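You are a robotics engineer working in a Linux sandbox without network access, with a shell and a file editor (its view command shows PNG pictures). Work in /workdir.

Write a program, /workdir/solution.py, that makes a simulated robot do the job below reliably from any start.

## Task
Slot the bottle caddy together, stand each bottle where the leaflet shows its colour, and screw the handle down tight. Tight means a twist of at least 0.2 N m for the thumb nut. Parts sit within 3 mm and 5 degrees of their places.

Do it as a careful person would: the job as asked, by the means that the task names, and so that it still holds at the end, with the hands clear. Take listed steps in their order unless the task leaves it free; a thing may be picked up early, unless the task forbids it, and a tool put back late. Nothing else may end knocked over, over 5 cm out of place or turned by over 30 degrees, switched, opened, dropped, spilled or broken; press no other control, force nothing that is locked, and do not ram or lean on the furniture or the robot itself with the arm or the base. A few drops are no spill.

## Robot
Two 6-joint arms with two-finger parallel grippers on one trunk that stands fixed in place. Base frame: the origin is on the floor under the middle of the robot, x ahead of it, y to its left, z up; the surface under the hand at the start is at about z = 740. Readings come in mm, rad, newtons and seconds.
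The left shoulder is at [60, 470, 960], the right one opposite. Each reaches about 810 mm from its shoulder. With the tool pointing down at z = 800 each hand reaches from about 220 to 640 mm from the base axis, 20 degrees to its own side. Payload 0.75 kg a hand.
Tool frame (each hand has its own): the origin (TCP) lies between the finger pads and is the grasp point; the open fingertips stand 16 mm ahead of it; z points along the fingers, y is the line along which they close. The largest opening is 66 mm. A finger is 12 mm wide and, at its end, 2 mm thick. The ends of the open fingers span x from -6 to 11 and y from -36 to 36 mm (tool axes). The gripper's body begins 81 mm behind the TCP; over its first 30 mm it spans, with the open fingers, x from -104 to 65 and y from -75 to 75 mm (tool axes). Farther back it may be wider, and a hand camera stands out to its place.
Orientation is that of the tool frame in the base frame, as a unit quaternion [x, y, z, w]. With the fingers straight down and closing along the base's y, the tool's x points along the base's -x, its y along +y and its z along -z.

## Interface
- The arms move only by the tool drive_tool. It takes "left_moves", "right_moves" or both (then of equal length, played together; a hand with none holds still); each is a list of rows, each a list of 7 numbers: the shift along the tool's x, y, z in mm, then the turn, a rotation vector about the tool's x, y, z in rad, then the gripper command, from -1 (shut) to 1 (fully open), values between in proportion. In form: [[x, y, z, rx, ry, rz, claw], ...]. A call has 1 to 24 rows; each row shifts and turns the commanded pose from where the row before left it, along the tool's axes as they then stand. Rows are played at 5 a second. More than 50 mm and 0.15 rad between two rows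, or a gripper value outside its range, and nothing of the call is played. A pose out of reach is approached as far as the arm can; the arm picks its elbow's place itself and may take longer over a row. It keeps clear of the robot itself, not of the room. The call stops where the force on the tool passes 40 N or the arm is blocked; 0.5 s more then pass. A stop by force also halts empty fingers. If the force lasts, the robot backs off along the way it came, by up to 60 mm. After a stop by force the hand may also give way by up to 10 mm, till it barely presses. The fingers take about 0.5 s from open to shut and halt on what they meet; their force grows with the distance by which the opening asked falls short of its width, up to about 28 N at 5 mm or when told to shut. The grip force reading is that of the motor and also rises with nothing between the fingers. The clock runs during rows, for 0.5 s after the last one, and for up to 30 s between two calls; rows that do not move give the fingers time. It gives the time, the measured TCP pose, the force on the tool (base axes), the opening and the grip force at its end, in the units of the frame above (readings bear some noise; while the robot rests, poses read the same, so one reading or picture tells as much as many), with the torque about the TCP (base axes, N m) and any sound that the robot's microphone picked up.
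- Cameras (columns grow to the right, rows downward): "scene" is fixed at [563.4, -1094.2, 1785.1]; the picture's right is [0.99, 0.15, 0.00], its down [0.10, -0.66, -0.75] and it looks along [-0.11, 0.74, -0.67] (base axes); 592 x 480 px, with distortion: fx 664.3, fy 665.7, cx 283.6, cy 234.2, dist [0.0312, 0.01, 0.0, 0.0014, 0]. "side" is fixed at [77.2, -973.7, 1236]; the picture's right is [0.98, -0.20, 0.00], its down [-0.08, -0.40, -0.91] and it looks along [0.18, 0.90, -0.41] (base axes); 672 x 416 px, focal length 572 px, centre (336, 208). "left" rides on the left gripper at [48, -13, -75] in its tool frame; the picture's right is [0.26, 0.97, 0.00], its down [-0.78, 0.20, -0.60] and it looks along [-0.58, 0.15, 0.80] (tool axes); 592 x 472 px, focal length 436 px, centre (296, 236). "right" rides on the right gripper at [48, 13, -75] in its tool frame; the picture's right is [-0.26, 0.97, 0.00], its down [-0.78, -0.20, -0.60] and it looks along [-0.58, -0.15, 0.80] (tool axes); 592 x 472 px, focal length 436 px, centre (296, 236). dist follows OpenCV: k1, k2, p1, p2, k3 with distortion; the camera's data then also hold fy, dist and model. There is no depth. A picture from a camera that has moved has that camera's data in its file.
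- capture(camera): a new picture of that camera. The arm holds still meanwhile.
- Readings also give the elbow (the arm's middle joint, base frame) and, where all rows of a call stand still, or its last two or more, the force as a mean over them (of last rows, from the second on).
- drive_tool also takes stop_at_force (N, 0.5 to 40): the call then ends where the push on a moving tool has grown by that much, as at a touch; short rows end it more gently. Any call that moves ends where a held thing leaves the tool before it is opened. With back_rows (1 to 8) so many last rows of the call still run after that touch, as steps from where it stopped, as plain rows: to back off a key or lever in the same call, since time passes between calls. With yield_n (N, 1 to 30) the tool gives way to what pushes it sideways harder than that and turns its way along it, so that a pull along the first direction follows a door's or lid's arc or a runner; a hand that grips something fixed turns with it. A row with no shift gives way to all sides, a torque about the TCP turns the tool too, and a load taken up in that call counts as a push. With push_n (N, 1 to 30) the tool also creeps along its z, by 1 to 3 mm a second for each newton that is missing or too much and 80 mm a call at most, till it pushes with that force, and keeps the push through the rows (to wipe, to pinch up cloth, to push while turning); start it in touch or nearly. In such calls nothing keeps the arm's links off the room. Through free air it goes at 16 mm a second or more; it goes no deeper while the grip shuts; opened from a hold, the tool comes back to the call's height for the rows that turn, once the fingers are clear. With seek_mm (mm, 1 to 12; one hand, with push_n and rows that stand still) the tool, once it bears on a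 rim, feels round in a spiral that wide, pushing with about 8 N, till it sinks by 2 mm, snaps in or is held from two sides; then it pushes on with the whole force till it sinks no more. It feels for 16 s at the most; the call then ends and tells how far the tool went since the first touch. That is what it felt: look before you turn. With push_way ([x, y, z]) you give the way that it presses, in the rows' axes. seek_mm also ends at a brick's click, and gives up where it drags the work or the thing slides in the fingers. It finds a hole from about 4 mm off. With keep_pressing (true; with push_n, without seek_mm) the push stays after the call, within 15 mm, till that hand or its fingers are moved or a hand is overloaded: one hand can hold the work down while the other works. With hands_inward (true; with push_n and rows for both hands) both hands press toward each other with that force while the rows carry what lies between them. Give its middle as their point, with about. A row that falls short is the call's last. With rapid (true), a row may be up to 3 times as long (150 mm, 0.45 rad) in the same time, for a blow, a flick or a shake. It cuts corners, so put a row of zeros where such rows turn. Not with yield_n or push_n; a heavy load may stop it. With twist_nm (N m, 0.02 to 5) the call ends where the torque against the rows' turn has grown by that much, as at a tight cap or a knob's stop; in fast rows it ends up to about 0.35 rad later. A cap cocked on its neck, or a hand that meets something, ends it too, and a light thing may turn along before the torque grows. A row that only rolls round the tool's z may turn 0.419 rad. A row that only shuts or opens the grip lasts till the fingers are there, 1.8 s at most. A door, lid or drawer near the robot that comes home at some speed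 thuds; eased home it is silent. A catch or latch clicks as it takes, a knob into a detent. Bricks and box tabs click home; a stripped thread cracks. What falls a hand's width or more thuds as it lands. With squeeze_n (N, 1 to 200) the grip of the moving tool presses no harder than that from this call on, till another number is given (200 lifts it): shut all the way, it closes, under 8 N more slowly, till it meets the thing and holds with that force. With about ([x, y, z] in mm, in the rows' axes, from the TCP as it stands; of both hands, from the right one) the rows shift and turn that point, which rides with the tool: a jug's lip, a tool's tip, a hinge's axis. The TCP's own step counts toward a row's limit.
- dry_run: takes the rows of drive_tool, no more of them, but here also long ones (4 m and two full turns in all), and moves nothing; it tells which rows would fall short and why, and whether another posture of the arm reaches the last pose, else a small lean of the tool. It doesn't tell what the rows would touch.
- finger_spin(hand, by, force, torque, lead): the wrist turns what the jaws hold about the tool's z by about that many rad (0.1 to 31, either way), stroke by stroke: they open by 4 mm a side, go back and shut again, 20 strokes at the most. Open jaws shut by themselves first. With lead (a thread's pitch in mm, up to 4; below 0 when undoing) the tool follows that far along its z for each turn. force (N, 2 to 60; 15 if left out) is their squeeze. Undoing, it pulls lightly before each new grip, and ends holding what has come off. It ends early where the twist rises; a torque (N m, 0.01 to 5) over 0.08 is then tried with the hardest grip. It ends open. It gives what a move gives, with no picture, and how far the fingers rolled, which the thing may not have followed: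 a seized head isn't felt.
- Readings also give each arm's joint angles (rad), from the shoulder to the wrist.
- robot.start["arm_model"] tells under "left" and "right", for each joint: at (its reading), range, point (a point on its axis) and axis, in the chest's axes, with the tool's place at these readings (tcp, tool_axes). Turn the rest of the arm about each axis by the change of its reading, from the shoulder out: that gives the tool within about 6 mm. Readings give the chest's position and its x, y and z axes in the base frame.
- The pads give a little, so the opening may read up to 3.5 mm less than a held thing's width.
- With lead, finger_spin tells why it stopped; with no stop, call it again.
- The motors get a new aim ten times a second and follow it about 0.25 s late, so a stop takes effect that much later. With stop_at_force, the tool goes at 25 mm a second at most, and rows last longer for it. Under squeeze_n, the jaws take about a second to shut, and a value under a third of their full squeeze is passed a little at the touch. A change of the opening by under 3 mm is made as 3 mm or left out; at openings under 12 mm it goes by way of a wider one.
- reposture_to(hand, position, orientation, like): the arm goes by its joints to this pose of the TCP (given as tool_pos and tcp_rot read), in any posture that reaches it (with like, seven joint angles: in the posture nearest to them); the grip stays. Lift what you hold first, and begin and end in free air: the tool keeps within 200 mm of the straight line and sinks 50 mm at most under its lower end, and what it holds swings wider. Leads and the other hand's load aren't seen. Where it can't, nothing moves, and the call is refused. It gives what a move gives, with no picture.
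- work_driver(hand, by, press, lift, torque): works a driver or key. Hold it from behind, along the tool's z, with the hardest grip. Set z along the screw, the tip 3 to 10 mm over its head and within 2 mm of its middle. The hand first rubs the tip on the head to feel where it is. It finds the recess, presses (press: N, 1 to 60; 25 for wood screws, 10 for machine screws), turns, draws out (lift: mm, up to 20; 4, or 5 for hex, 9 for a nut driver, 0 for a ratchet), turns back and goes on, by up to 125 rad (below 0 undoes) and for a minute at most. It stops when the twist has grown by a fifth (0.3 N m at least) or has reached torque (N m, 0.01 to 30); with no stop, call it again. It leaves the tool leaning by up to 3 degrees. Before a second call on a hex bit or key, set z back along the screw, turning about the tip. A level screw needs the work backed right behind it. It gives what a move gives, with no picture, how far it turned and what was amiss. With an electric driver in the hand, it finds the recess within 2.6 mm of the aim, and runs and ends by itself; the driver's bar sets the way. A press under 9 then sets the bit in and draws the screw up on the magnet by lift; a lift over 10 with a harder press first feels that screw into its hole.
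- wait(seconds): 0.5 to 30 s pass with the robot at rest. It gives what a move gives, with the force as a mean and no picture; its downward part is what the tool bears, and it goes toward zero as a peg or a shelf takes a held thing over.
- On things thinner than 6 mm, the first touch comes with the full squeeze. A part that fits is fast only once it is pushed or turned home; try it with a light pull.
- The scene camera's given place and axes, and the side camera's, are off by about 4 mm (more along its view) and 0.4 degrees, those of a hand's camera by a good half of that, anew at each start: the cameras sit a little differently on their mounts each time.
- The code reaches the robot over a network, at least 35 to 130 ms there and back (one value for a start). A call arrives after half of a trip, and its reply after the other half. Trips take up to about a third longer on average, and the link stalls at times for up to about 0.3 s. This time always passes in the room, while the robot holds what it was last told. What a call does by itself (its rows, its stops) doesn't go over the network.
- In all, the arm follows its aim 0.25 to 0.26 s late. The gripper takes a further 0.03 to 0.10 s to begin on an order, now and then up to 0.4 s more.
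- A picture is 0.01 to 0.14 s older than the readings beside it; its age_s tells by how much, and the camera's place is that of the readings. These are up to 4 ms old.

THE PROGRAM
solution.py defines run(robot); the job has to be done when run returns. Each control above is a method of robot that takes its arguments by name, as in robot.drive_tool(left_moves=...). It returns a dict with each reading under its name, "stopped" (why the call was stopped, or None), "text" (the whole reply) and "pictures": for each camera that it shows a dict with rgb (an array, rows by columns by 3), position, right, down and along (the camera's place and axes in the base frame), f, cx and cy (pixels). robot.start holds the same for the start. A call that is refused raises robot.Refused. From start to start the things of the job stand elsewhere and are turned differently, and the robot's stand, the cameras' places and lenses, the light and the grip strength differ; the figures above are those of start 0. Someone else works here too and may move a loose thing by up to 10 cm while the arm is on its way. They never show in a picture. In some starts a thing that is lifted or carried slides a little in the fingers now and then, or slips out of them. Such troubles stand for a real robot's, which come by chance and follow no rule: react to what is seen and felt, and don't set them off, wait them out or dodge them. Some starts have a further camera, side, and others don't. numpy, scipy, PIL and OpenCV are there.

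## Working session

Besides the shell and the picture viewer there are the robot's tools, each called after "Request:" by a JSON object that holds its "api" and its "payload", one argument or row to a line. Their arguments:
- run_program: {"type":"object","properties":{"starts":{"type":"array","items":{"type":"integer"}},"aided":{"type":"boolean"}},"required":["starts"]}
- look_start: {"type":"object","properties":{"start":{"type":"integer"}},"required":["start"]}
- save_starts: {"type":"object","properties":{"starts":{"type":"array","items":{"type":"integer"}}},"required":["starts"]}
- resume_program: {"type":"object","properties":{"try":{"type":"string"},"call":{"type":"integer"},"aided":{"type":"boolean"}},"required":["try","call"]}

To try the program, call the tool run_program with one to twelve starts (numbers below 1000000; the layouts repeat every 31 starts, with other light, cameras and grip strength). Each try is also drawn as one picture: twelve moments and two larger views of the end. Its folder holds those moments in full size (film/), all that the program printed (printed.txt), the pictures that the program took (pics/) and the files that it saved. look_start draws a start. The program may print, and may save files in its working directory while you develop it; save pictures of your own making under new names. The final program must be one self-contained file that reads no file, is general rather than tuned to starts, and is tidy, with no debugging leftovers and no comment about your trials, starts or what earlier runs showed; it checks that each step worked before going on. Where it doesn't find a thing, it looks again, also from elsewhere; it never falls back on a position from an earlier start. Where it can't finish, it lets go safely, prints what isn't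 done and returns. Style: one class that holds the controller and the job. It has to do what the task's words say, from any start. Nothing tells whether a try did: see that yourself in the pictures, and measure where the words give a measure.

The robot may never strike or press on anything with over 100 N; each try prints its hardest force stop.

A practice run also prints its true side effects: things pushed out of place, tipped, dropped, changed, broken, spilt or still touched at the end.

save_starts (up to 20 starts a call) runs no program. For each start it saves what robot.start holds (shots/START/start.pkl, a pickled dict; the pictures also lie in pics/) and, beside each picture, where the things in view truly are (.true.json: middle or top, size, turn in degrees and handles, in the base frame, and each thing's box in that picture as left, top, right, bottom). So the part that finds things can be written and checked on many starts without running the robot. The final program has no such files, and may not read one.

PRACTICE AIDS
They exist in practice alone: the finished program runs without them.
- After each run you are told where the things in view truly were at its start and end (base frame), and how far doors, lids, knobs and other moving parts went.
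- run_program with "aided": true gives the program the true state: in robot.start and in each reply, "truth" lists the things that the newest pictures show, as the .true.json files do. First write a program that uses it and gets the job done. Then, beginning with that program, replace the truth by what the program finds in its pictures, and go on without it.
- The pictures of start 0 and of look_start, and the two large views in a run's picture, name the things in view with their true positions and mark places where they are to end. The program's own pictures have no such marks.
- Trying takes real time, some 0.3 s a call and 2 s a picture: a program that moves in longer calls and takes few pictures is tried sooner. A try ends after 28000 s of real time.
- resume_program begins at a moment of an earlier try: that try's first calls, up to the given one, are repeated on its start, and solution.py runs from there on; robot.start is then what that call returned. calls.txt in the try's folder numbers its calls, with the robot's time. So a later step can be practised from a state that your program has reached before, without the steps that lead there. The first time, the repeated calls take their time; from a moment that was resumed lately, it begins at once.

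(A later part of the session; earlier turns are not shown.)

```bash
cd /workdir; cat src/h_job.py; echo ------; cat dev/dbg.py; echo ------; cat dev/res.py dev/lg.sh dev/mk.py dev/ed.py; ls dev
```

```text
    # ------------------------------------------------------------ handling things

    def reparent(self, thing, parent, spread):
        self.anchor(thing, parent, (inv(self.where(parent)) if parent else np.eye(4)) @ self.where(thing), spread)

    def relocate(self, thing, view):
        """Finds a thing that is not where it was thought to be."""
        thing = self.stand if thing.parent is self.stand else thing
        last, views = self.where(thing), [view]
        if self.face(view.hand, [(thing, last)], distances=(420, 500)):
            views.append(self.snap(view.hand))
        if not self.find(thing, views):
            self.survey()

    def take_hold(self, hand, thing, grip):
        """Shuts the fingers on a thing, with a look at it first. False if it has moved or escaped them."""
        how = HANDLING[thing.kind]
        self.rest(OTHER[hand])
        self.set_claw(hand, how.opening)
        expected = self.where(thing) @ grip
        self.travel(hand, expected @ pose(z=-how.back))
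        self.loosen(thing, 0.2 * self.play(thing))
        view = self.look(hand)
        if thing not in view.seen:
            self.relocate(thing, view)
            return False
        if norm(step_between(expected, self.where(thing) @ grip) * IN_MM) > 4:
            self.move(hand, self.where(thing) @ grip @ pose(z=13 - how.back))
            self.look(hand)
        if self.move(hand, self.where(thing) @ grip, 10):
            self.set_claw(hand, 0)
            if self.holds(hand, thing):
                return True
        self.let_go(hand, thing.kind)
        return False

    def holds(self, hand, thing):
        return -4.5 < self.width(hand) - HANDLING[thing.kind].width < 3

    def let_go(self, hand, kind):
        """Opens the fingers and lifts them clear."""
        self.arms[hand].held = None
        self.set_claw(hand, HANDLING[kind].opening)
        tool = self.tool(hand)
        self.move(hand, tool @ pose(z=-HANDLING[kind].back) if kind == "frame" else raised(tool, RETREAT), 10)

    def pick(self, plan):
        hand, arm, thing = plan.hand, self.arms[plan.hand], plan.thing
        if not self.take_hold(hand, thing, plan.grip):
            return False
        thing.home = seat_for(thing.kind, thing.parent, thing.local, HANDLING[thing.kind].lift,
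                              (24, 6, 0) if thing.kind in BOARDS else (12, 0))
        self.anchor(thing, hand, inv(plan.grip), 0)
        self.loosen(thing, self.play(thing))
        arm.held = thing
        self.move(hand, lifting(arm.root, thing.kind, self.tool(hand, arm.goal)), 10)
        self.check_load(hand)
        return True

    def check_load(self, hand):
        arm = self.arms[hand]
        if not self.holds(hand, arm.held):
            thing, arm.held = arm.held, None
            self.reparent(thing, None, 0)
            thing.lost = True
            raise RuntimeError(f"the {thing.kind} slipped out of the {hand} hand")

    def misfit(self, thing, at):
        """How far a thing's lower ends lie beside and above those of a pose, at the most."""
        ends = np.outer((-1, 1), (0 if thing.shape.round else thing.shape.high[0], 0, 0))
        misses = [carry(inv(at @ turn) @ self.where(thing), ends) - ends for turn in (np.eye(4), pose(yaw=np.pi))]
        miss = min(misses, key=norm)
        return norm(miss[:, :2], axis=1).max(), miss[:, 2].max()

    def watch(self, hand, hands):
        """Looks at a held thing, which may have shifted in the fingers, with some hands."""
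        self.check_load(hand)
        self.loosen(self.arms[hand].held, 0.3 * self.play(self.arms[hand].held))
        self.loosen(self.frame, upright("frame", 0.3, 0.003) * np.diag([1, 1, 0, 0, 0, 1]))
        for each in hands:
            self.look(each)

    def lower(self, hand, seat, turn, hands):
        """Takes a held thing down from stop to stop, and back up by one where it catches on something."""
        thing, index, tries = self.arms[hand].held, 0, 0
        while index < len(seat.stops):
            height = seat.stops[index]
            target = raised(self.where(seat) @ turn, height or -3) @ inv(thing.local)
            self.move(hand, target, 8, push=np.zeros(3) if index else None)
            self.watch(hand, hands)
            beside, above = self.misfit(thing, raised(self.where(seat), height))
            if (above < (5 if height else 2.5 if seat.parent else 8)) if index else (beside < 2 or tries % 4 == 3):
                index += 1
            else:
                index, tries = max(index - 1, 0), tries + 1
            if tries > 16:
                raise RuntimeError(f"the {thing.kind} does not go into its place")

    def deliver(self, hand, seat, turn):
        """Carries a held thing to a seat and leaves it there; in the caddy the other hand watches."""
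        thing, hands = self.arms[hand].held, [hand]
        self.watch(hand, hands)
        self.travel(hand, raised(self.where(seat) @ turn, seat.entry) @ inv(thing.local))
        if seat.parent is self.frame:
            at, root = self.where(seat) @ turn, self.arms[hand].root
            beside = arm_parts(hand, root, inverse(root, at @ inv(thing.local)), self.width(hand))
            sights = [(thing, raised(at, seat.stops[0])), (thing, at), (self.frame, self.where(self.frame))]
            if self.face(OTHER[hand], sights, beside=beside):
                hands.insert(0, OTHER[hand])
            self.watch(hand, hands)
        self.lower(hand, seat, turn, hands)
        if thing.kind == "nut" and seat.parent:
            self.screw(hand, seat, turn, hands)
        else:
            at = self.where(seat) @ turn
            at[:2, 3] = self.where(thing)[:2, 3]
            self.anchor(thing, None, at, 0)
        self.reparent(thing, seat.parent, 0)
        self.loosen(thing, 0.5 * self.play(thing))
        self.let_go(hand, thing.kind)
        return any([thing in self.look(each).seen for each in hands])

    def screw(self, hand, seat, turn, hands):
        """Sets a held nut on its stud and spins it down until it is tight."""
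        arm, nut = self.arms[hand], self.arms[hand].held
        self.move(hand, raised(self.where(seat) @ turn, 9) @ inv(nut.local), 3, push=np.zeros(3))
        self.watch(hand, hands)
        self.misfit(nut, self.where(seat))
        self.drive(hand, [arm.aim] * 2, push_n=8, seek_mm=3, push_way=(-arm.aim[2, :3]).tolist())
        self.take_over(hand)
        self.watch(hand, hands)
        self.misfit(nut, self.where(seat))
        arm.held = None
        for _ in range(4):
            self.reading = self.robot.finger_spin(hand=hand, by=31, force=15, torque=0.35, lead=1)
            if "twist" in self.reading["text"]:
                break
        self.take_over(hand)
        self.anchor(nut, None, self.where(seat), 0)
        arm.claw = 2 * self.width(hand) / OPENING - 1
        self.synchronise(hand)

    def park(self, thing, seats, keep_out=()):
        """Moves a thing to a free place on the table; a bottle that bars the way to it goes first."""
        for _ in range(4):
            plan, spot = self.choose_spot(thing, seats, keep_out)
            if plan is None:
                near = {norm(self.where(other)[:2, 3] - self.where(thing)[:2, 3]): other
                        for other in self.loose(*BOTTLES) if other is not thing}
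                if thing.kind in BOTTLES or min(near, default=np.inf) > 150:
                    break
                around = (thing.shape, self.where(thing), 70)
                self.park(near[min(near)], self.open_seats(near[min(near)].kind), [*keep_out, around])
            elif self.pick(plan):
                self.deliver(plan.hand, spot, plan.turn)
                return
        raise RuntimeError(f"can't move the {thing.kind} aside")

    def open_seats(self, kind):
        return [seat for seat in self.seats if seat.kind == kind and seat.thing is None]

    def in_the_way(self, frames):
        """The zone that the frame needs on its way through some poses and at the last, and the things in it."""
        zone = [(shape_of("berth"), at, 25) for at in frames[:-1]] + [(shape_of("berth"), frames[-1], ELBOW_ROOM + 10)]
        gaps = [(thing, self.berth_gaps([thing], frames)) for thing in self.loose(*BOTTLES) + self.loose("handle", "nut")]
        return zone, [thing for thing, gap in gaps if gap.min() < min(gap[0] - 3, 25) or gap[-1] < ELBOW_ROOM]

    def drag(self, hand, grip, path):
        """Pulls the frame along by one wall, then looks where it has got to."""
        if not self.take_hold(hand, self.frame, grip):
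            return
        arm, tools = self.arms[hand], self.where(self.frame) @ inv(path[0]) @ path @ grip
        self.follow(hand, [inverse(arm.root, tool) for tool in tools], 4 * unit((tools[-1] - tools[0])[:3, 3]))
        arm.goal, arm.way = self.joints(hand), np.zeros(6)
        self.follow(hand, [self.true_joints(hand)], np.zeros(3))
        at = self.tool(hand) @ inv(grip)
        self.anchor(self.frame, None, pose(*at[:2, 3], TABLE, heading(at)), upright("frame", 8, 0.08))
        self.let_go(hand, "frame")
        self.look(hand)
        if self.face(hand, [(self.frame, self.where(self.frame))], distances=(340, 420)):
            view = self.look(hand)
            if self.frame not in view.seen:
                self.relocate(self.frame, view)

    def make_workplace(self):
        """Brings the frame to where the arms reach all of its seats, and clears the table round it."""
        for _ in range(6):
            for drags in self.drag_plans()[:25]:
                zone, things = self.in_the_way(np.vstack([path[::2] for _, path in drags]))
                hold = self.choose_drag(*drags[0], things)
                if hold:
                    for thing in things:
                        self.park(thing, self.open_seats(thing.kind), zone)
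                    self.drag(*hold, drags[0][1])
                    break
            else:
                break
        zone, things = self.in_the_way(self.where(self.frame)[None])
        for thing in things:
            if thing.kind in BOTTLES:
                self.park(thing, self.open_seats(thing.kind), zone)

    def fill(self, seat):
        """One attempt to get a part into a seat, by way of the table where no hand can do it alone."""
        things = self.loose(seat.kind)
        plan = self.choose(things, seat)
        if plan is None:
            if seat.kind in BOARDS:
                raise RuntimeError(f"no hand can take a {seat.kind} board to its place")
            thing = min(things, key=lambda thing: norm(self.where(thing)[:2, 3] - self.where(seat)[:2, 3]))
            self.park(thing, [seat], [(shape_of("berth"), self.where(self.frame), 45)])
        elif self.pick(plan) and self.deliver(plan.hand, seat, plan.turn):
            beside, above = self.misfit(plan.thing, self.where(seat))
            if beside < 2.5 and above < 2:
                seat.thing = plan.thing

    def work(self):
        self.survey()
        self.seats = self.make_seats()
        self.make_workplace()
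        for kind in HANDLING:
            for _ in range(10):
                seats = self.open_seats(kind)
                if seats:
                    self.fill(max(seats, key=lambda seat: self.where(seat)[0, 3]))
            if self.open_seats(kind):
                raise RuntimeError(f"the {kind} is not in its place")
        for hand in HANDS:
            self.rest(hand)


def run(robot):
    Caddy(robot).work()
------
import pickle, io, time, zlib, base64, traceback
np.set_printoptions(precision=1, suppress=True, linewidth=200, legacy='1.25')
KINDS = ("frame", "stand", "leaflet", *BOARDS, *BOTTLES, "handle", "nut")
class Pk(pickle.Pickler):
    def persistent_id(s, o):
        if isinstance(o, SimpleNamespace) and hasattr(o, 'planes'): return [k for k in KINDS if shape_of(k) is o][0]
class Un(pickle.Unpickler):
    def persistent_load(s, k): return shape_of(k)
def freeze(c):
    b = io.BytesIO(); d = {k: v for k, v in vars(c).items() if k in ('rng', 'covariance', 'arms', 'things', 'frame', 'stand', 'leaflet', 'cells', 'table', 'seats', 'optics')}
    d['reading'] = {k: v for k, v in c.reading.items() if k not in ('pictures', 'arm_model', 'truth')}
    Pk(b).dump(d); return zlib.compress(b.getvalue())
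def thaw(c, b): vars(c).update(Un(io.BytesIO(zlib.decompress(b))).load())
class Spy:
    def __init__(s, robot):
        s.robot, s.start, s.Refused, s.n, s.out, s.pic, s.truth = robot, robot.start, robot.Refused, 0, open('log.txt', 'w'), None, None
    def say(s, *a): print(f'[{s.n}]', *a, file=s.out, flush=True)
    def __getattr__(s, name):
        def call(**k):
            r = getattr(s.robot, name)(**k); s.n += 1
            if name == 'capture': s.pic = r['pictures'][k['camera']]; s.truth = r.get('truth')
            else:
                h = k.get('hand') or ('left' if 'left_moves' in k else 'right')
                extra = [l for l in r['text'].split('\n') if not l.startswith(('left_', 'right_', 't:', 'chest', 'left joints', 'right joints', 'stops so', 'stopped in'))]
                s.say('   ', name[:6], h[0], len(k.get(h + '_moves', [])), {a: b for a, b in k.items() if a not in ('left_moves', 'right_moves', 'hand', 'position', 'orientation', 'like')} or '',
                      f"t{r['t']:.0f}", np.array(r[h + '_tool_pos']), 'F', np.array(r[h + '_contact_force']), 'Mz', r[h + '_moment'][2], 'w', r[h + '_width'], 'STOP ' + str(r['stopped']) if r['stopped'] else '', ' | '.join(extra)[:400])
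            return r
        return call
class Debug(Caddy):
    def __init__(s, robot):
        robot = Spy(robot)
        if RESUME: now = robot.start; robot.start = pickle.loads(base64.b64decode(RESUME[0])); robot.n = RESUME[2]
        Caddy.__init__(s, robot)
        if RESUME: thaw(s, base64.b64decode(RESUME[1])); s.reading = {**s.reading, **now}
        s.say = s.robot.say; s.looks = open('looks.pkl', 'wb'); s.count = 0; s.notes = []
        pickle.dump({k: v for k, v in robot.start.items() if k != 'pictures'} | {'pictures': {h: {**p, 'rgb': p['rgb'][:, :, :0]} for h, p in robot.start['pictures'].items() if h in HANDS}}, s.looks)
    def drive(s, hand, aims, **k):
        q0 = s.joints(hand); ok = Caddy.drive(s, hand, aims, **k); a = s.arms[hand]
        with open('moves.pkl', 'ab') as f: pickle.dump(dict(call=s.robot.n, hand=hand, q0=q0, q=s.joints(hand), cmd=np.array([inverse(shoulder(hand), x) for x in aims]), goal=a.goal, way=a.way, lag=a.lag, held=a.held and a.held.kind, ok=ok, F=s.reading[hand + '_contact_force'], push=s.pushing), f)
        return ok
    pushing = 'claw'
    def follow(s, hand, path, push=None, **k):
        s.pushing = push; r = Caddy.follow(s, hand, path, push, **k); s.pushing = 'claw'; return r
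    def snap(s, hand):
        state = freeze(s); v = Caddy.snap(s, hand); p = s.robot.pic
        pickle.dump(dict(hand=hand, call=s.robot.n, state=state, truth=s.robot.truth, pic={**p, 'rgb': cv2.imencode('.png', p['rgb'])[1]}), s.looks); s.looks.flush()
        v.number = s.count; s.count += 1; return v
    def look(s, hand):
        before = {t.slot: s.where(t) for t in s.known()}; s.notes = []; v = Caddy.look(s, hand); held = [a.held for a in s.arms.values() if a.held]
        s.say(f'  look#{v.number} {hand[0]}', ' '.join(s.notes), '| moved', [f"{t.kind[:3]}{step_between(before[t.slot], s.where(t)) * IN_MM}" for t in s.known() if t.slot in before and (t in held or norm(step_between(before[t.slot], s.where(t)) * IN_MM) > 2.5)]); return v
    def compare(s, v, t, *a, **k):
        r = Caddy.compare(s, v, t, *a, **k)
        if r and (s.last is None or r.fit > s.last.fit): s.last = r
        return r
    last = None
    def study(s, v, t):
        s.last = None; ok = Caddy.study(s, v, t)
        if s.last and (s.last.count > 40 or ok): s.notes.append(f"{'' if ok else '!'}{t.kind[:3]}{100 * s.last.fit:.0f}/{100 * s.last.colour:.0f}")
        return ok
    def misfit(s, t, at):
        r = Caddy.misfit(s, t, at); s.say('  misfit', t.kind, f'h{at[2, 3] - 740:.0f}', np.array(r), f'tilt {tilt(s.where(t)) / DEG:.1f}'); return r
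def traced(name):
    def method(s, *a, **k):
        def show(x):
            if hasattr(x, 'grip'): return f"{x.thing.kind}{x.thing.slot} {x.hand} lean{np.degrees(np.arcsin(np.clip(norm(x.grip[:2, 2]), 0, 1))):.0f} cost{x.cost:.0f} at{s.where(x.thing)[:2, 3]}"
            if hasattr(x, 'kind'): return f"{x.kind}{s.where(x)[:3, 3] if x.local is not None else ''}"
            return x if isinstance(x, str) else ''
        s.say(name.upper(), *map(show, a))
        if name in ('fill', 'park', 'drag', 'screw', 'deliver', 'make_workplace', 'hook'): open(f'state_{s.robot.n}_{name}.bin', 'wb').write(freeze(s))
        try: r = getattr(Caddy, name)(s, *a, **k)
        except RuntimeError as e: s.say(name, 'RAISED', e); raise
        if r is not None: s.say(name, '->', r)
        return r
    if hasattr(Caddy, name): setattr(Debug, name, method)
for name in ('survey', 'fill', 'park', 'pick', 'deliver', 'drag', 'relocate', 'find', 'screw', 'make_workplace', 'hook', 'recover'): traced(name)
def run(robot):
    c = Debug(robot); t0 = time.process_time()
    try: MAIN(c)
    except Exception as e: t = '/'.join(f'{f.name}:{f.lineno}' for f in traceback.extract_tb(e.__traceback__)[2:] if f.name != 'method') + ' ' + repr(e); print(t); c.say(t)
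    finally:
        open('state_end.bin', 'wb').write(freeze(c)); print('calls', c.robot.n, 'looks', c.count, 'cpu', round(time.process_time() - t0))
MAIN = lambda c: c.work()
RESUME = None
------
"""res.py run (lookindex|statefile) main.py|code : builds solution.py that resumes from a frozen state"""
import sys,glob,pickle,base64,zlib,subprocess,os
d=glob.glob(f'/workdir/runs/{sys.argv[1]}*')[0];f=open(d+'/looks.pkl','rb');start=pickle.load(f)
if sys.argv[2].isdigit():
    for i in range(int(sys.argv[2])+1): l=pickle.load(f)
    state,call=l['state'],l['call']-1
else:
    n=glob.glob(d+f'/state_{sys.argv[2]}*')[0];state=open(n,'rb').read();call=int(os.path.basename(n).split('_')[1])
code=open(sys.argv[3]).read() if sys.argv[3].endswith('.py') else 'def GO(c):\n    '+sys.argv[3].replace('\\n','\n    ')
start.pop('truth',None)
open('/workdir/dev/m_res.py','w').write(f"RESUME=({base64.b64encode(pickle.dumps(start))!r},{base64.b64encode(state)!r},{call})\n{code}\nMAIN=GO\n")
subprocess.run(['python','/workdir/dev/mk.py','dbg.py','m_res.py']);print('resume',os.path.basename(d),'call',call)
# lg.sh run [from-call [lines]]
awk -v f=${2:-0} '{n=substr($1,2)+0} n>=f' /workdir/runs/$1*/log.txt | sed 's/ \+/ /g; s/drive_ //; s/\[ /[/g' | cut -c1-${W:-230} | head -${3:-200}
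"""mk.py [extra.py ...]: builds solution.py from src plus dev extras"""
import os,sys
src=''.join(open('/workdir/src/'+f).read() for f in sorted(os.listdir('/workdir/src')) if f.endswith('.py'))
for f in sys.argv[1:]: src+='\n\n'+open('/workdir/dev/'+f).read()
compile(src,'solution','exec');open('/workdir/solution.py','w').write(src);print(len(src.splitlines()),'lines')
import os
os.chdir('/workdir')
A,B,C,D,E,F,G,H=sorted('src/'+f for f in os.listdir('src') if f.endswith('.py'))
def sub(f,a,b,n=1):
    s=open(f).read();assert a in s,(f,a);open(f,'w').write(s.replace(a,b,n))
def between(f,a,b,new):
    s=open(f).read();i=s.index(a);j=s.index(b,i) if b else len(s);open(f,'w').write(s[:i]+new+s[j:])
all.sh
an1.py
an2.py
an3.py
an4.py
an5.py
base0.py
body.pkl
col.pkl
col.py
cover.py
dbg.py
dims.py
e_motion.old
ed.py
f2.py
f3.py
fake.py
fit1.pkl
fit1.py
fit2.pkl
fit2.py
fitb.py
geo0.py
lay.py
lg.sh
lk.py
m0.pkl
m1.pkl
m2.pkl
m4.pkl
m5.pkl
m6.pkl
m_p.py
m_res.py
m_survey.py
mk.py
off.py
p1.py
p2.py
p3.py
p4.py
p5.py
p6.py
p7.py
p8.py
p_body.py
p_lift.py
rect.py
res.py
s1.py
s2.py
sheet.py
t1.py
t2.py
t3.pkl
t3.py
t4.pkl
t4.py
t5.py
t6.py
t7.py
t8.py
t9.py
truth.pkl
```

```bash
cd /workdir; cat dev/fake.py dev/all.sh dev/t3.py dev/lk.py; ls runs | tail -20; ls shots | head -40
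```

```text
"""kinematic rehearsal of the planner on true layouts"""
from off import *
import traceback
LEAF=pickle.load(open('leaf.pkl','rb')) if os.path.exists('leaf.pkl') else {}
class Fake(Caddy):
    def __init__(s,start,things,leaf=None):
        s.q=None;s.log=[];s.n=collections.Counter();s.trail=[]
        Caddy.__init__(s,Replay(start));s.q={h:s.arms[h].goal for h in HANDS};s.w={h:66. for h in HANDS};s.truth=things;s.leaf=leaf
    def joints(s,h): return Caddy.joints(s,h) if s.q is None else s.q[h]
    def width(s,h): return s.w[h]
    def synchronise(s,h): s.arms[h].synced=True
    def follow(s,h,path,push=None,**o):
        s.q[h]=s.arms[h].goal=path[-1];s.n['rows']+=len(path);s.n['calls']+=1
        if min(map(slack,path))<-.03: s.log.append(f'!slack{min(map(slack,path)):.2f}')
        return True
    def set_claw(s,h,w): s.w[h]=w or s.wanted
    def take_hold(s,h,t,g): s.wanted=HANDLING[t.kind].width;return Caddy.take_hold(s,h,t,g)
    def look(s,h): s.n['pics']+=1;return SimpleNamespace(hand=h,seen=s.known())
    def survey(s):
        [s.rest(h) for h in sorted(HANDS,key=lambda h:s.tool(h)[0,3])];seed(s,s.truth);s.cells=['blue','yellow','red','red','yellow','blue']
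        H=s.where(s.known('handle')[0]);s.anchor(s.leaflet,None,s.leaf if s.leaf is not None else pose(max(720,H[0,3]+90),350,740),0)
        s.table=s.table_outline([]);s.start={t.slot:s.where(t) for t in s.things}
    def screw(s,h,seat,turn,hands): s.anchor(s.arms[h].held,None,s.where(seat),0)
    def pick(s,p): s.log.append(f"{p.thing.kind[:3]}{p.hand[0].upper()}{np.degrees(np.arccos(-p.grip[2,2])):.0f}:{p.cost:.0f}");return Caddy.pick(s,p)
    def park(s,t,*a): s.log.append('P');return Caddy.park(s,t,*a)
    def face(s,*a,**k):
        if not V: return False
        ok=Caddy.face(s,*a,**k)
        if not ok: s.log.append('(blind)')
        return ok
    def drag(s,h,g,path):
        Caddy.drag(s,h,g,path);F=s.where(s.frame);s.log.append(f'D{h[0].upper()}({F[0,3]:.0f},{F[1,3]:.0f},{heading(F)/DEG%180:.0f})')
def one(st,things=None):
    c=Fake(st%31,things or TRUTH[st],LEAF.get(st%31));t0=time.time();res='ok'
    try: c.work()
    except RuntimeError as e: res='FAIL '+str(e)+' @'+'/'.join(f.name for f in traceback.extract_tb(e.__traceback__)[2:] )
    F=c.start[c.frame.slot];print(st,f'{time.time()-t0:.0f}s ({F[0,3]:.0f},{F[1,3]:.0f},{heading(F)/DEG%180:.0f})',' '.join(c.log),dict(c.n) if V else '',res,flush=True);return c
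V=0
if __name__=='__main__':
    V=len(sys.argv)>2
    for st in eval(sys.argv[1]): one(st)
cd /workdir/dev;(python fake.py "${1:-range(31)}[::2]" > /tmp/a.txt 2>&1 & python fake.py "${1:-range(31)}[1::2]" >/tmp/b.txt 2>&1; wait; cat /tmp/a.txt /tmp/b.txt | sort -n)
from lk import *
ims=[]
for a in sys.argv[1:]:
    run,idx=a.split(':');r,L=looks(run)
    for i in eval(f'[{idx}]'):
        im=show(r,L[i])[1];cv2.putText(im,f"{i}{L[i]['hand'][0]}",(5,20),0,.7,(255,255,0),2);ims.append(im)
sheet(ims,3 if len(ims)>4 else 2)
from off import *
exec(open('/workdir/dev/dbg.py').read());np.set_printoptions(precision=2)
class Stub:
    Refused=KeyError
    def capture(s,camera): return {'pictures':{camera:s.pic}}
def looks(run):
    f=open(glob.glob(f'/workdir/runs/{run}*/looks.pkl')[0],'rb');out=[]
    try:
        while 1: out.append(pickle.load(f))
    except (EOFError,pickle.UnpicklingError): pass
    r=Stub();r.start=out[0];return r,out[1:]
def at(r,l):
    c=Caddy(r);thaw(c,l['state'] if isinstance(l,dict) else open(l,'rb').read())
    if isinstance(l,dict): r.pic={**l['pic'],'rgb':cv2.imdecode(l['pic']['rgb'],1)}
    return c
def show(r,l,sc=1,learn=True):
    c=at(r,l);v=c.look(l['hand']) if learn else c.snap(l['hand']);v.rgb=r.pic['rgb']
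    return c,draw(v,[x for x in (c.compare(v,t) for t in c.known() if t.kind!='leaflet') if x],sc)
014_start8
014_start9
015_start40
015_start41
015_start42
015_start43
015_start44
015_start45
015_start46
015_start47
015_start48
015_start49
015_start50
015_start51
016_start2
016_start4
017_start2
018_start2
018_start4
019_start4
0
1
10
11
12
13
14
15
16
17
18
19
2
20
21
22
23
24
25
26
27
28
29
3
30
31
32
33
34
35
36
37
38
39
4
5
6
7
8
9
```

View /workdir/start0/pics/000_scene.png

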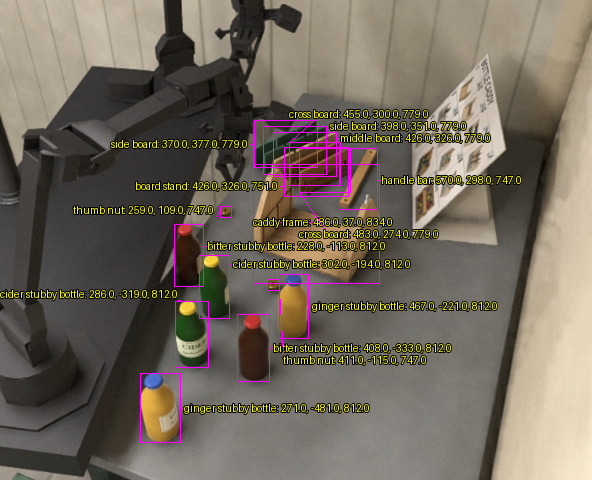

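```bash
cd /workdir/dev; cat off.py; W=220 bash lg.sh 018_start2 268 70; ls /workdir/runs/018_start2
```

```text
"""offline helpers: replay logged pictures through the filter"""
import os
os.environ['OMP_NUM_THREADS']='1'
import pickle,sys,time,glob,collections
src=''.join(open('/workdir/src/'+f).read() for f in sorted(os.listdir('/workdir/src')) if f.endswith('.py'))
open('/tmp/core.py','w').write(src)
exec(compile(src,'/tmp/core.py','exec'),globals())
cv2.setNumThreads(1)
np.set_printoptions(precision=2,suppress=True,linewidth=180,legacy='1.25')
TRUTH=pickle.load(open('/workdir/dev/truth.pkl','rb'))
class Replay:
    Refused=KeyError
    def __init__(s,start): s.start=pickle.load(open(f'/workdir/shots/{start}/start.pkl','rb'))
    def capture(s,camera): return {'pictures':{camera:s.pic}}
def load(c,l):
    c.reading=l['r'];c.robot.pic=l['pic'];v=c.snap(l['cam']);v.rgb=l['pic']['rgb'];return v
def kind_of(n):
    for k in('frame','stand','middle','side','cross','cider','bitter','ginger','handle','nut'):
        if k in n: return k
def seed(c,things,sd=1.):
    things=[t for t in things if t['centre'][1]>-600]
    m=[t for t in things if 'middle' in t['name']][0];x=[t for t in things if 'cross' in t['name']][0]
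    S=pose(*m['centre'][:2],740,m['yaw']*DEG)
    if (inv(S)@np.r_[x['centre'],1])[1]<0: S=S@pose(yaw=np.pi)
    c.anchor(c.stand,None,S,upright('stand',sd,.01))
    for t in things:
        k=kind_of(t['name'])
        if k and k not in BOARDS+('stand',):
            th=[x for x in c.things if x.kind==k and x.lost][0]
            c.anchor(th,None,pose(*t['centre'][:2],740,t['yaw']*DEG*(k not in ROUND)),upright(k,sd,.01))
def draw(v,results,sc=1,mask=False):
    im=cv2.resize(v.rgb[:,:,::-1].copy(),None,fx=sc,fy=sc,interpolation=cv2.INTER_CUBIC)
    if mask:
        m=cv2.resize(v.mask.astype(np.uint8),None,fx=sc,fy=sc,interpolation=0);im[cv2.morphologyEx(m,cv2.MORPH_GRADIENT,np.ones((2,2)))>0]=(255,0,255)
    for r in results:
        for u,w in zip(r.pixels,r.weight): cv2.circle(im,tuple(((u+.5)*sc).astype(int)),1 if sc>=2 else 0,(0,int(255*w),int(255*(1-w))),-1)
    return cv2.rotate(im,cv2.ROTATE_180)
def sheet(ims,n,name='a'):
    ims=list(ims)
    while len(ims)%n: ims.append(ims[0]*0)
    cv2.imwrite(f'/workdir/view/{name}.png',np.vstack([np.hstack(ims[i:i+n]) for i in range(0,len(ims),n)]))
[268] l 7 t482 [290. 78.2 831.1] F [-0.5 -0.4 -1.4] Mz -0.07 w 21.8 
[269] look#114 r fra79/82 han94/92 sta77/85 sid69/40 sid76/91 mid63/67 cro73/86 cro75/85 | moved []
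[270] look#115 l fra70/67 sid63/86 mid58/87 cro76/78 | moved []
[270] deliver -> True
[270] misfit cross h11 [1.1 0.4] tilt 0.1
[270] FILL cider[353.9 47.3 751.3]
[270] PICK cider120 left lean15 cost1 at[578.7 320.4]
[271] r 21 t488 [244.9 -443. 1102.8] F [1.7 -0.7 1.4] Mz 0.02 w 65.9 
[272] l 2 t489 [290. 77.7 831.9] F [0.7 -2.2 -2. ] Mz 0.03 w 47.7 
[273] l 8 t491 [287.5 77.3 1000.4] F [0.9 0. -2.6] Mz -0.04 w 47.7 
[274] l 13 t494 [565.1 321.9 937.4] F [-3. 0.8 0.8] Mz -0.04 w 47.7 
[275] look#116 l cid66/66 | moved []
[276] l 9 t497 [581.6 320.2 881.6] F [-1.8 0.5 1.2] Mz -0.02 w 47.7 
[277] l 2 t498 [582.4 320. 881.4] F [-0.7 -0.2 0.6] Mz -0.01 w 27.0 
[278] l 7 t500 [583.4 319.5 918.9] F [1.3 0. -5.8] Mz 0.0 w 27.0 
[278] pick -> True
[278] DELIVER left cider[353.9 47.3 751.3] 
[279] look#117 l cid62/75 | moved ['cid[-2. 1.2 1.2 1.9 1.6 0. ]']
[280] l 17 t505 [352.8 43.2 1051.2] F [0.8 -1.8 -4.1] Mz 0.01 w 27.0 
[281] r 13 t509 [237.6 -130.8 991.2] F [0.1 0.4 1. ] Mz 0.0 w 65.9 
[282] look#118 r fra84/87 han73/85 sta70/60 sid82/82 sid84/88 mid83/92 cro83/87 cro81/89 gin68/87 cid67/70 bit56/40 nut63/88 | moved ['cid[0.2 -3.5 0.3 -3.1 -0.7 -0.1]']
[283] look#119 l cid63/79 fra84/60 bit58/89 nut57/91 | moved ['cid[-0.3 2. -0.5 2.1 0.3 0. ]']
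[284] l 14 t513 [351.3 43.7 962.7] F [0.5 -0.6 -1.9] Mz -0.01 w 27.0 
[285] look#120 r fra82/87 han73/85 sta69/60 sid83/82 mid82/92 cro77/84 cro81/89 gin66/86 cid67/69 bit61/71 nut61/88 | moved ['cid[3. -0.8 -0.7 -1.2 -1.8 0. ]']
[286] look#121 l cid64/77 fra87/64 sid53/61 gin76/73 | moved ['cid[-0.9 -0.6 0.8 0.1 0.1 -0.1]']
[286] misfit cider h83 [2.1 -3. ] tilt 0.8
[287] l 3 t516 [352.9 44.6 964.2] F [-3.2 3.3 -4.3] Mz -0.03 w 27.0 
[288] look#122 r fra82/87 han73/85 sta70/60 sid84/82 mid82/92 cro77/81 cro81/89 gin66/86 cid65/75 bit69/71 nut62/88 | moved ['cid[0.6 0.7 -0.5 0.5 -0.4 0. ]']
[289] look#123 l cid64/77 fra80/68 gin71/71 | moved ['cid[2. -3. -0.8 -1.1 -0.8 0.1]']
[289] misfit cider h83 [5.1 -2.8] tilt 0.9
[290] l 3 t518 [350. 45.8 964.2] F [-1.9 1.4 -5.9] Mz 0.01 w 27.0 
[291] look#124 r fra78/87 han73/85 sta70/60 sid84/82 sid65/60 mid81/92 cro75/80 cro82/89 gin66/86 cid68/79 bit73/65 nut61/88 | moved ['cid[-1.5 3.5 0.5 1.4 0.7 -0. ]']
[292] look#125 l cid64/78 fra71/59 cid69/60 gin69/60 | moved ['cid[1.1 -0.9 0.3 -0.1 -0.5 0.1]']
[292] misfit cider h83 [3.3 -2.1] tilt 1.2
[293] l 3 t521 [350.3 47.5 969.5] F [2.4 -4.1 -4. ] Mz 0.0 w 27.0 
[294] look#126 r fra82/87 han74/85 sta70/60 sid84/82 mid83/92 cro76/81 cro83/89 gin67/87 cid67/68 bit71/64 nut61/88 | moved ['cid[-0.8 1.1 -0.4 0.2 0.4 -0. ]']
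[295] look#127 l cid67/77 fra70/64 gin80/65 | moved ['cid[0.8 -1.3 0.3 -0.3 -0.5 -0. ]']
[295] misfit cider h83 [1. 2.9] tilt 0.3
[296] l 6 t524 [351.4 46. 945.3] F [0.5 0.5 -1.6] Mz 0.01 w 27.0 
[297] look#128 r fra79/87 han80/85 sta70/60 sid85/82 mid76/92 cro80/81 cro83/89 gin68/86 cid74/78 bit82/71 nut62/88 | moved ['cid[-1. 0.4 -0.3 -0.6 0.3 -0. ]']
[298] look#129 l cid64/75 fra77/61 cro55/60 cid69/60 gin61/65 | moved ['cid[0.8 -0.3 0.3 0.6 -0.3 0. ]']
[298] misfit cider h63 [0.7 -1.1] tilt 0.3
[299] l 10 t527 [352. 45.9 894.4] F [-0.8 0.6 2.3] Mz 0.04 w 27.0 
[300] look#130 r fra81/87 han80/85 sta71/60 sid84/81 sid62/38 mid79/92 cro82/77 cro89/89 gin71/87 cid69/80 nut64/88 | moved ['cid[-0.5 1.2 0.1 -0.1 0.2 0. ]']
[301] look#131 l cid68/71 fra84/37 sid72/87 mid77/88 cro59/75 cid60/63 gin56/60 | moved ['cid[0.1 1.7 0.1 2. -0. 0.1]']
[301] misfit cider h11 [2.3 -0. ] tilt 1.0
[302] l 2 t530 [352.2 45.5 893.4] F [0.6 -0.7 1.2] Mz -0.01 w 48.0 
[303] l 7 t532 [350.8 46.2 929.2] F [-0.7 -0.5 -1.8] Mz -0.03 w 48.0 
[304] look#132 r fra80/87 han80/85 sta72/60 sid82/82 mid74/92 cro80/76 cro89/89 gin70/86 cid63/85 bit82/60 nut62/89 | moved []
[305] look#133 l fra81/36 sid64/76 mid58/79 cro68/66 cid63/86 gin64/83 cid64/57 gin60/89 | moved []
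[305] deliver -> True
[305] misfit cider h11 [3.3 0.2] tilt 0.0
[305] FILL cider[353. 47. 751.3]
[305] PICK cider120 left lean15 cost1 at[349.7 47.2]
[306] r 13 t536 [245.8 -443.1 1103. ] F [0.2 1.3 -2. ] Mz -0.01 w 65.9 
[307] l 11 t539 [354.3 55.6 949. ] F [-1.4 1.3 -0.2] Mz 0.03 w 48.0 
[308] look#134 l fra76/57 sid57/39 sid65/90 mid69/51 cro68/45 bit63/87 cid66/58 | moved []
[309] l 9 t542 [350.8 43.2 897. ] F [1. -1. 1.] Mz 0.0 w 48.0 
[310] l 2 t543 [350.7 43.2 896.4] F [-0.7 0.6 1.1] Mz 0.01 w 27.4 
[311] l 7 t545 [350.4 44.5 931.8] F [0.5 -1. -6.9] Mz 0.02 w 27.4 
[311] pick -> True
[311] DELIVER left cider[353. 47. 751.3] 
[312] look#135 l cid68/71 fra70/60 sid69/49 cro65/40 bit59/90 | moved ['cid[-2.5 -0.4 0.3 0.1 1.1 -0.1]']
[313] l 15 t550 [351.3 43.6 1051.7] F [1.2 -2.7 -3.7] Mz -0.03 w 27.4 
[314] r 13 t553 [235.3 -128.3 990.4] F [0.6 0.2 1.9] Mz 0.0 w 65.9 
[315] look#136 r fra83/84 han77/82 sta70/60 sid88/83 sid86/88 mid89/92 cro84/83 cro83/89 gin64/66 cid66/79 bit78/34 nut60/89 | moved ['cid[-0.4 0.7 -0.1 0.2 0.1 -0.1]']
[316] look#137 l cid62/77 fra81/60 bit61/83 nut55/91 | moved ['cid[4.1 5.9 0.4 4.1 -2.7 0.1]']
[317] l 14 t558 [350.5 44.4 961.9] F [1.4 -0.4 -2.2] Mz 0.01 w 27.4 
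[318] look#138 r fra82/83 han79/82 sta72/60 sid88/83 sid47/60 mid88/92 cro81/83 cro81/89 gin64/65 cid64/76 bit74/69 nut60/89 | moved ['cid[-2.1 -7.4 -1.4 -4.6 1.8 -0. ]']
[319] look#139 l cid61/72 fra83/69 sid49/60 gin83/65 | moved ['cid[-1. 0.7 0.8 0.2 0. -0.1]']
calls.txt
film
film.png
log.txt
looks.pkl
moves.pkl
pics
printed.txt
solution.py
state_110_drag.bin
state_124_fill.bin
state_130_deliver.bin
state_155_fill.bin
state_162_deliver.bin
state_183_fill.bin
state_189_deliver.bin
state_212_fill.bin
state_219_deliver.bin
state_241_fill.bin
state_248_deliver.bin
state_270_fill.bin
state_278_deliver.bin
state_305_fill.bin
state_311_deliver.bin
state_332_fill.bin
state_338_deliver.bin
state_366_fill.bin
state_372_deliver.bin
state_399_fill.bin
state_405_deliver.bin
state_426_fill.bin
state_432_deliver.bin
state_460_fill.bin
state_466_deliver.bin
state_484_fill.bin
state_490_deliver.bin
state_518_fill.bin
state_525_deliver.bin
state_552_fill.bin
state_560_deliver.bin
state_61_make_workplace.bin
state_61_park.bin
state_68_deliver.bin
state_78_park.bin
state_84_deliver.bin
state_95_drag.bin
state_end.bin
```

```bash
cd /workdir/dev; python res.py 018_start2 270_fill 'c.fill(c.open_seats("handle")[0])\nprint(c.open_seats("handle"))\nc.fill(c.open_seats("nut")[0])'
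```

```text
1835 lines
resume 018_start2 call 270
```

Request:
{"api": "resume_program", "payload": {
  "try": "018_start2",
  "call": 270
}}

```text
start 2: the program ran to its end; ended at 748 s after 62 calls; force stops 0; side effects: none; picture: runs/020_start2/film.png
truly, at the start (base frame, mm): caddy frame middle [479.0, 170.0, 834.0], turned -59.0 degrees; side board middle [286.0, 471.0, 779.0], turned -81.0 degrees; side board middle [323.0, 477.0, 779.0], turned -81.0 degrees; middle board middle [361.0, 483.0, 779.0], turned -81.0 degrees; cross board middle [398.0, 489.0, 779.0], turned -81.0 degrees; cross board middle [436.0, 495.0, 779.0], turned -81.0 degrees; bitter stubby bottle middle [277.0, -155.0, 812.0], turned -8.0 degrees; bitter stubby bottle middle [395.0, -239.0, 812.0], turned -18.0 degrees; cider stubby bottle middle [607.0, -273.0, 812.0], turned -109.0 degrees; cider stubby bottle middle [310.0, -7.0, 812.0], turned 5.0 degrees; ginger stubby bottle middle [505.0, -194.0, 812.0], turned 7.0 degrees; ginger stubby bottle middle [590.0, -32.0, 812.0], turned 40.0 degrees; handle bar middle [503.0, 506.0, 747.0], turned -92.0 degrees; thumb nut middle [234.0, 403.0, 747.0], turned 140.0 degrees; thumb nut middle [415.0, -143.0, 747.0], turned -121.0 degrees; board stand middle [361.0, 483.0, 751.0], turned -81.0 degrees
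truly, at the end (base frame, mm): caddy frame middle [347.0, 22.0, 834.0], turned -97.0 degrees; side board middle [279.0, 29.0, 783.0], turned -97.0 degrees; side board middle [415.0, 14.0, 783.0], turned -97.0 degrees; middle board middle [347.0, 22.0, 783.0], turned -97.0 degrees; cross board middle [351.0, 55.0, 783.0], turned -7.0 degrees; cross board middle [343.0, -12.0, 783.0], turned -7.0 degrees; bitter stubby bottle middle [561.0, 413.0, 812.0], turned 97.0 degrees; bitter stubby bottle middle [395.0, -239.0, 812.0], turned -18.0 degrees; cider stubby bottle middle [607.0, -273.0, 812.0], turned -109.0 degrees; cider stubby bottle middle [582.0, 318.0, 812.0], turned 64.0 degrees; ginger stubby bottle middle [505.0, -194.0, 812.0], turned 7.0 degrees; ginger stubby bottle middle [590.0, -32.0, 812.0], turned 40.0 degrees; handle bar middle [347.0, 22.0, 912.0], turned -96.0 degrees; thumb nut middle [234.0, 403.0, 747.0], turned 140.0 degrees; thumb nut middle [334.0, -88.0, 927.0], turned -93.0 degrees
[]
calls 332 looks 24 cpu 12
```

```bash
cd /workdir/dev; W=420 bash lg.sh 020_start2 268 120
```

```text
[270] FILL handle[320. 45.6 905.1]
[270] PICK handle96 left lean10 cost1 at[497.9 508.2]
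[271] r 21 t487 [245.5 -443.4 1103.3] F [2.1 0.6 1.7] Mz -0.01 w 65.9 
[272] l 2 t489 [290. 77.9 831.9] F [0.6 -1.6 -2.2] Mz 0.05 w 43.8 
[273] l 8 t492 [287.7 77.6 1000.3] F [-0.5 -1.2 -2.5] Mz -0.06 w 43.8 
[274] l 16 t495 [501.7 548. 916.4] F [-3.2 -1. -0.7] Mz 0.02 w 43.8 
[275] l 6 t497 [505.8 546.1 812.8] F [-0.5 0.5 1.2] Mz -0.03 w 43.8 
[276] look#0 l han95/92 sta67/72 | moved []
[277] l 9 t500 [504.8 536.2 759.2] F [0.1 0.6 1.5] Mz -0.01 w 43.8 
[278] l 2 t501 [504.8 536.1 759.1] F [-1.5 0.1 1.4] Mz -0.02 w 23.0 
[279] l 7 t503 [504.7 535.1 793.5] F [0.4 -0.6 -3.5] Mz 0.04 w 23.0 
[279] pick -> True
[279] DELIVER left handle[320. 45.6 905.1] 
[280] look#1 l han89/90 sta65/53 | moved ['han[-1.5 0. 0.2 0.1 -0.3 -0.1]']
[281] l 6 t506 [466.8 528.9 839.4] F [2.6 0.3 -2.2] Mz 0.05 w 23.0 
[282] l 13 t509 [453.5 290.2 983.7] F [0. 0.8 -3.2] Mz 0.02 w 23.0 
[283] l 13 t512 [315.3 67.2 970.9] F [-2.7 2.6 -0.9] Mz -0.02 w 23.0 
[284] r 14 t516 [246. -75.7 1006.2] F [0.3 0.4 1.6] Mz 0.02 w 65.9 
[285] look#2 r fra82/78 han89/92 sta78/90 sid78/92 mid84/90 cro87/91 cro82/68 gin74/83 cid66/49 bit66/60 nut57/86 | moved ['han[1.2 0. 0.6 0.4 0.4 -0. ]', 'bit[-2.7 -1.9 -0.2 0. -0.1 -0. ]']
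[286] look#3 l han77/91 sta65/85 sid61/70 sid71/84 cro68/88 cro52/60 nut65/74 | moved ['han[-0.1 -0.1 0. 0. 0. 0.1]']
[287] l 5 t519 [317.7 70.2 956.5] F [1.1 -1.1 0.6] Mz 0.01 w 23.0 
[288] look#4 r fra84/79 han88/92 sta79/89 sid73/90 mid82/91 cro86/88 cro83/67 gin78/81 cid56/83 bit65/60 nut58/86 | moved ['han[-0. 0. -0.4 0.2 0.1 0.1]']
[289] look#5 l han75/87 fra69/60 sta63/82 sid72/63 sid61/60 cro69/91 nut62/84 | moved ['han[-0.1 0.1 -0.1 0. 0. 0. ]']
[289] misfit handle h196 [1.1 -0.4] tilt 0.3
[290] l 6 t522 [318.3 68.8 940.2] F [-0.2 0. 0.2] Mz -0.04 w 23.0 
[291] look#6 r fra88/79 han92/92 sta79/90 !sid76/27 mid77/90 cro85/90 cro81/83 gin77/80 cid60/71 nut60/87 | moved ['han[0.2 0.1 0.1 0. 0. 0.1]']
[292] look#7 l han77/87 fra77/60 sta62/60 sid71/59 !sid68/23 cro71/90 nut55/85 | moved ['han[-0.1 0.1 -0.1 0. -0. -0. ]']
[292] misfit handle h179 [1.7 0.4] tilt 0.2
[293] l 6 t525 [318.1 69. 925.9] F [-0.3 2.4 9.8] Mz 0.0 w 23.0 
[294] look#8 r fra88/86 han87/92 sta78/90 !sid77/26 mid77/90 cro83/89 cro81/80 gin80/81 cid58/85 nut59/88 | moved ['han[-0.2 0.1 0.1 0.4 0.7 0.1]']
[295] look#9 l han78/91 fra74/60 sta64/60 sid70/51 !sid68/25 cro74/89 cro64/60 nut45/87 | moved ['han[0. 0. -0. 0.1 -0.1 -0. ]']
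[295] misfit handle h165 [1.5 0. ] tilt 0.4
[296] l 2 t527 [316.9 68.8 923.2] F [0.8 0.3 1.5] Mz -0.03 w 44.0 
[297] l 7 t529 [315.8 68.7 957.9] F [0.6 0.5 -2.4] Mz -0.01 w 44.0 
[298] look#10 r fra85/86 han83/93 sta79/90 !sid74/24 mid73/91 cro85/91 cro82/80 gin81/81 cid64/69 bit75/75 nut58/89 | moved []
[299] look#11 l fra84/77 han71/91 sta63/90 sid67/59 !sid58/24 cro71/90 nut56/87 | moved []
[299] deliver -> True
[299] misfit handle h165 [1.1 0.1] tilt 0.5
[299] FILL nut[325.1 -65.5 919.6]
[299] PICK nut138 right lean0 cost8 at[413.6 -141.3]
[300] l 15 t534 [252.2 445.6 1098.7] F [1.6 -0.6 0.5] Mz -0.01 w 44.0 
[301] r 2 t535 [245.8 -75.7 1006.2] F [0.2 0. 0.7] Mz 0.02 w 48.0 
[302] r 9 t538 [386. -173.2 987.5] F [-2.1 -2.3 -1.3] Mz -0.01 w 48.0 
[303] r 8 t540 [413.7 -147.8 812.8] F [-0.9 -0.7 0.6] Mz 0.02 w 48.0 
[304] look#12 r gin78/60 gin76/60 nut57/92 | moved []
[305] r 9 t543 [414. -148.2 759.8] F [-0.3 -0.7 0.7] Mz 0.0 w 48.0 
[306] r 2 t544 [415.1 -147.9 759.7] F [0.3 -0.4 0.1] Mz 0.0 w 24.9 
[307] r 7 t546 [418.8 -144.9 799.2] F [1.2 1. -1.8] Mz 0.03 w 24.9 
[307] pick -> True
[307] DELIVER right nut[325.1 -65.5 919.6] 
[308] look#13 r nut69/92 gin81/60 gin73/60 | moved ['nut[0.6 0.8 1.6 3.6 -2.1 0. ]']
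[309] r 10 t549 [413.5 -146.6 966.5] F [0. -0.2 -2.5] Mz -0.01 w 24.9 
[310] r 10 t552 [324. -71.7 975.5] F [-2.1 -3.7 -1.5] Mz 0.0 w 24.9 
[311] l 2 t553 [251.4 446.9 1098.6] F [1.3 0.1 1.4] Mz 0.02 w 65.9 
[312] l 19 t558 [386.9 90.1 1104.8] F [-3.7 2.7 -2.9] Mz 0.06 w 65.9 
[313] look#14 l fra76/81 han86/37 sid66/36 sid49/42 mid69/88 cid74/89 bit74/86 gin67/88 nut72/58 | moved ['nut[0. 0.8 -0.1 -0.6 0.5 0. ]']
[314] look#15 r nut65/91 fra82/84 han81/92 sta76/84 sid77/41 sid69/35 cro94/90 cro66/86 gin50/60 | moved ['nut[0. -0.3 -0.3 1.1 -0.5 -0.1]']
[315] r 6 t561 [324.2 -72.1 953.7] F [0.7 -0.6 1.1] Mz 0.02 w 24.9 
[316] look#16 l fra76/77 han77/78 sid71/40 sid49/38 mid71/88 cid75/89 bit72/86 gin65/88 nut77/71 | moved ['nut[-0.1 0. 0.3 -0.7 0.5 -0. ]']
[317] look#17 r nut70/85 fra84/82 han79/92 sid70/43 sid74/35 cro88/89 cro69/60 | moved ['nut[-0.1 -0. -0.2 0.8 -0.3 0. ]']
[317] misfit nut h195 [0.8 -1.8] tilt 0.2
[317] SCREW right nut[324.7 -65.3 919.6] 
[318] r 6 t564 [324.6 -71.9 949.2] F [0.3 0.2 1.3] Mz 0.0 w 24.9 
[319] look#18 l fra76/81 han80/87 sid73/41 sid47/40 mid71/88 cid76/89 bit73/87 gin65/88 nut68/72 | moved ['nut[0. 0.2 0.4 -0.8 0.5 0. ]']
[320] look#19 r nut66/86 fra84/82 han82/89 sid73/41 sid73/34 cro81/87 cro75/60 | moved ['nut[-0.2 -0.2 -0.4 0.7 -0.3 -0. ]']
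[320] misfit nut h180 [0.7 8.7] tilt 0.3
[321] r 2 {'push_n': 8, 'seek_mm': 3, 'push_way': [-0.010219036233219079, -0.06991063749938026, 0.9975009143168213]} t578 [322.7 -81.7 944.9] F [5.2 2.7 6.5] Mz -0.16 w 24.9 the right tool went since the first touch: [-2.0, -9.5, -0.9]
[322] look#20 l fra74/58 han84/89 sid81/50 !sid72/28 mid70/90 cid75/89 bit74/85 gin66/86 !nut68/28 | moved ['fra[-10.4 -14.6 -0.2 0.1 0.2 -15.2]', 'sid[0.1 15.4 -0.2 -0.1 -0.2 -15.2]', 'sid[20.7 13.9 -0.4 -0.1 -0.2 -15.2]', 'mid[10.4 14.6 -0.3 -0.1 -0.2 -15.2]', 'cro[19.7 -10.9 -0.3 -0.1 0.1 -15.2]', 'cro[9.5 -10. -0.1 -0.1 0.1 -15.2]', 'han[10.3 14.7 -0.5 -0.1 -0.4 -15.2]', 'nut[0.1 0.1 0. -0. 0. -0. ]']
[323] look#21 r nut67/81 fra83/88 han75/92 sid70/42 sid52/41 cro85/85 | moved ['nut[-0. 0. 1.1 1.4 -0.8 0. ]']
[323] misfit nut h179 [1. 6.1] tilt 1.6
[324] finger r 0 {'by': 31, 'force': 15, 'torque': 0.35, 'lead': 1} t643 [320.5 -81.6 946.8] F [-1.3 -1.3 -0.5] Mz 0.02 w 39.6 fingers rolled: 19.024 | strokes: 7
[325] finger r 0 {'by': 31, 'force': 15, 'torque': 0.35, 'lead': 1} t704 [316.4 -83.5 941.9] F [-0.2 -1.9 -0.8] Mz -0.02 w 38.6 fingers rolled: 15.708 | strokes: 6
[326] finger r 0 {'by': 31, 'force': 15, 'torque': 0.35, 'lead': 1} t741 [316.6 -85. 944.6] F [1.5 1.8 0.9] Mz 0.03 w 0.0 STOP the grip shut on nothing fingers rolled: 2.112 | strokes: 3 | stopped: the grip shut on nothing
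[327] finger r 0 {'by': 31, 'force': 15, 'torque': 0.35, 'lead': 1} t743 [316.6 -85. 944.6] F [1. 1.9 0.7] Mz -0.02 w 0.0 STOP the jaws are shut, and hold nothing fingers rolled: 0.0 | strokes: 0 | stopped: the jaws are shut, and hold nothing
[328] repost r 0 t744 [316.8 -85.2 944.3] F [1.9 3.3 1.5] Mz 0.0 w 0.0 
[329] r 2 t746 [315.9 -84.3 944.1] F [0.1 0.3 -0.1] Mz -0.03 w 47.7 
[330] r 7 t748 [316.3 -85.1 978.9] F [0.1 1.2 -2.5] Mz 0.02 w 47.7 
[331] look#22 l fra75/67 han84/87 sid72/47 sid74/35 mid59/90 cid74/89 bit74/88 gin66/88 !nut64/23 | moved ['fra[-11.4 -11.7 -0. -0. 0. -0.3]', 'sid[11.2 11.7 -0.1 0. -0. -0.3]', 'sid[12. 11.9 0.1 -0.5 -0. -0.3]', 'mid[11.4 11.8 -0. 0. -0. -0.3]', 'cro[11.9 -11.4 0. -0. -0. -0.3]', 'cro[11.7 -11.4 0. -0. -0. -0.3]', 'han[11.4 11.7 -0.2 0.1 -0. -0.3]', 'nut[-11.4 -11.3 0. -0. 0. -0.3]']
[332] look#23 r fra83/84 han85/87 mid77/92 cro77/89 cid89/83 bit76/67 gin70/91 gin70/90 nut53/91 | moved []
[332] deliver -> True
[332] misfit nut h179 [0.4 0. ] tilt 0.1
```

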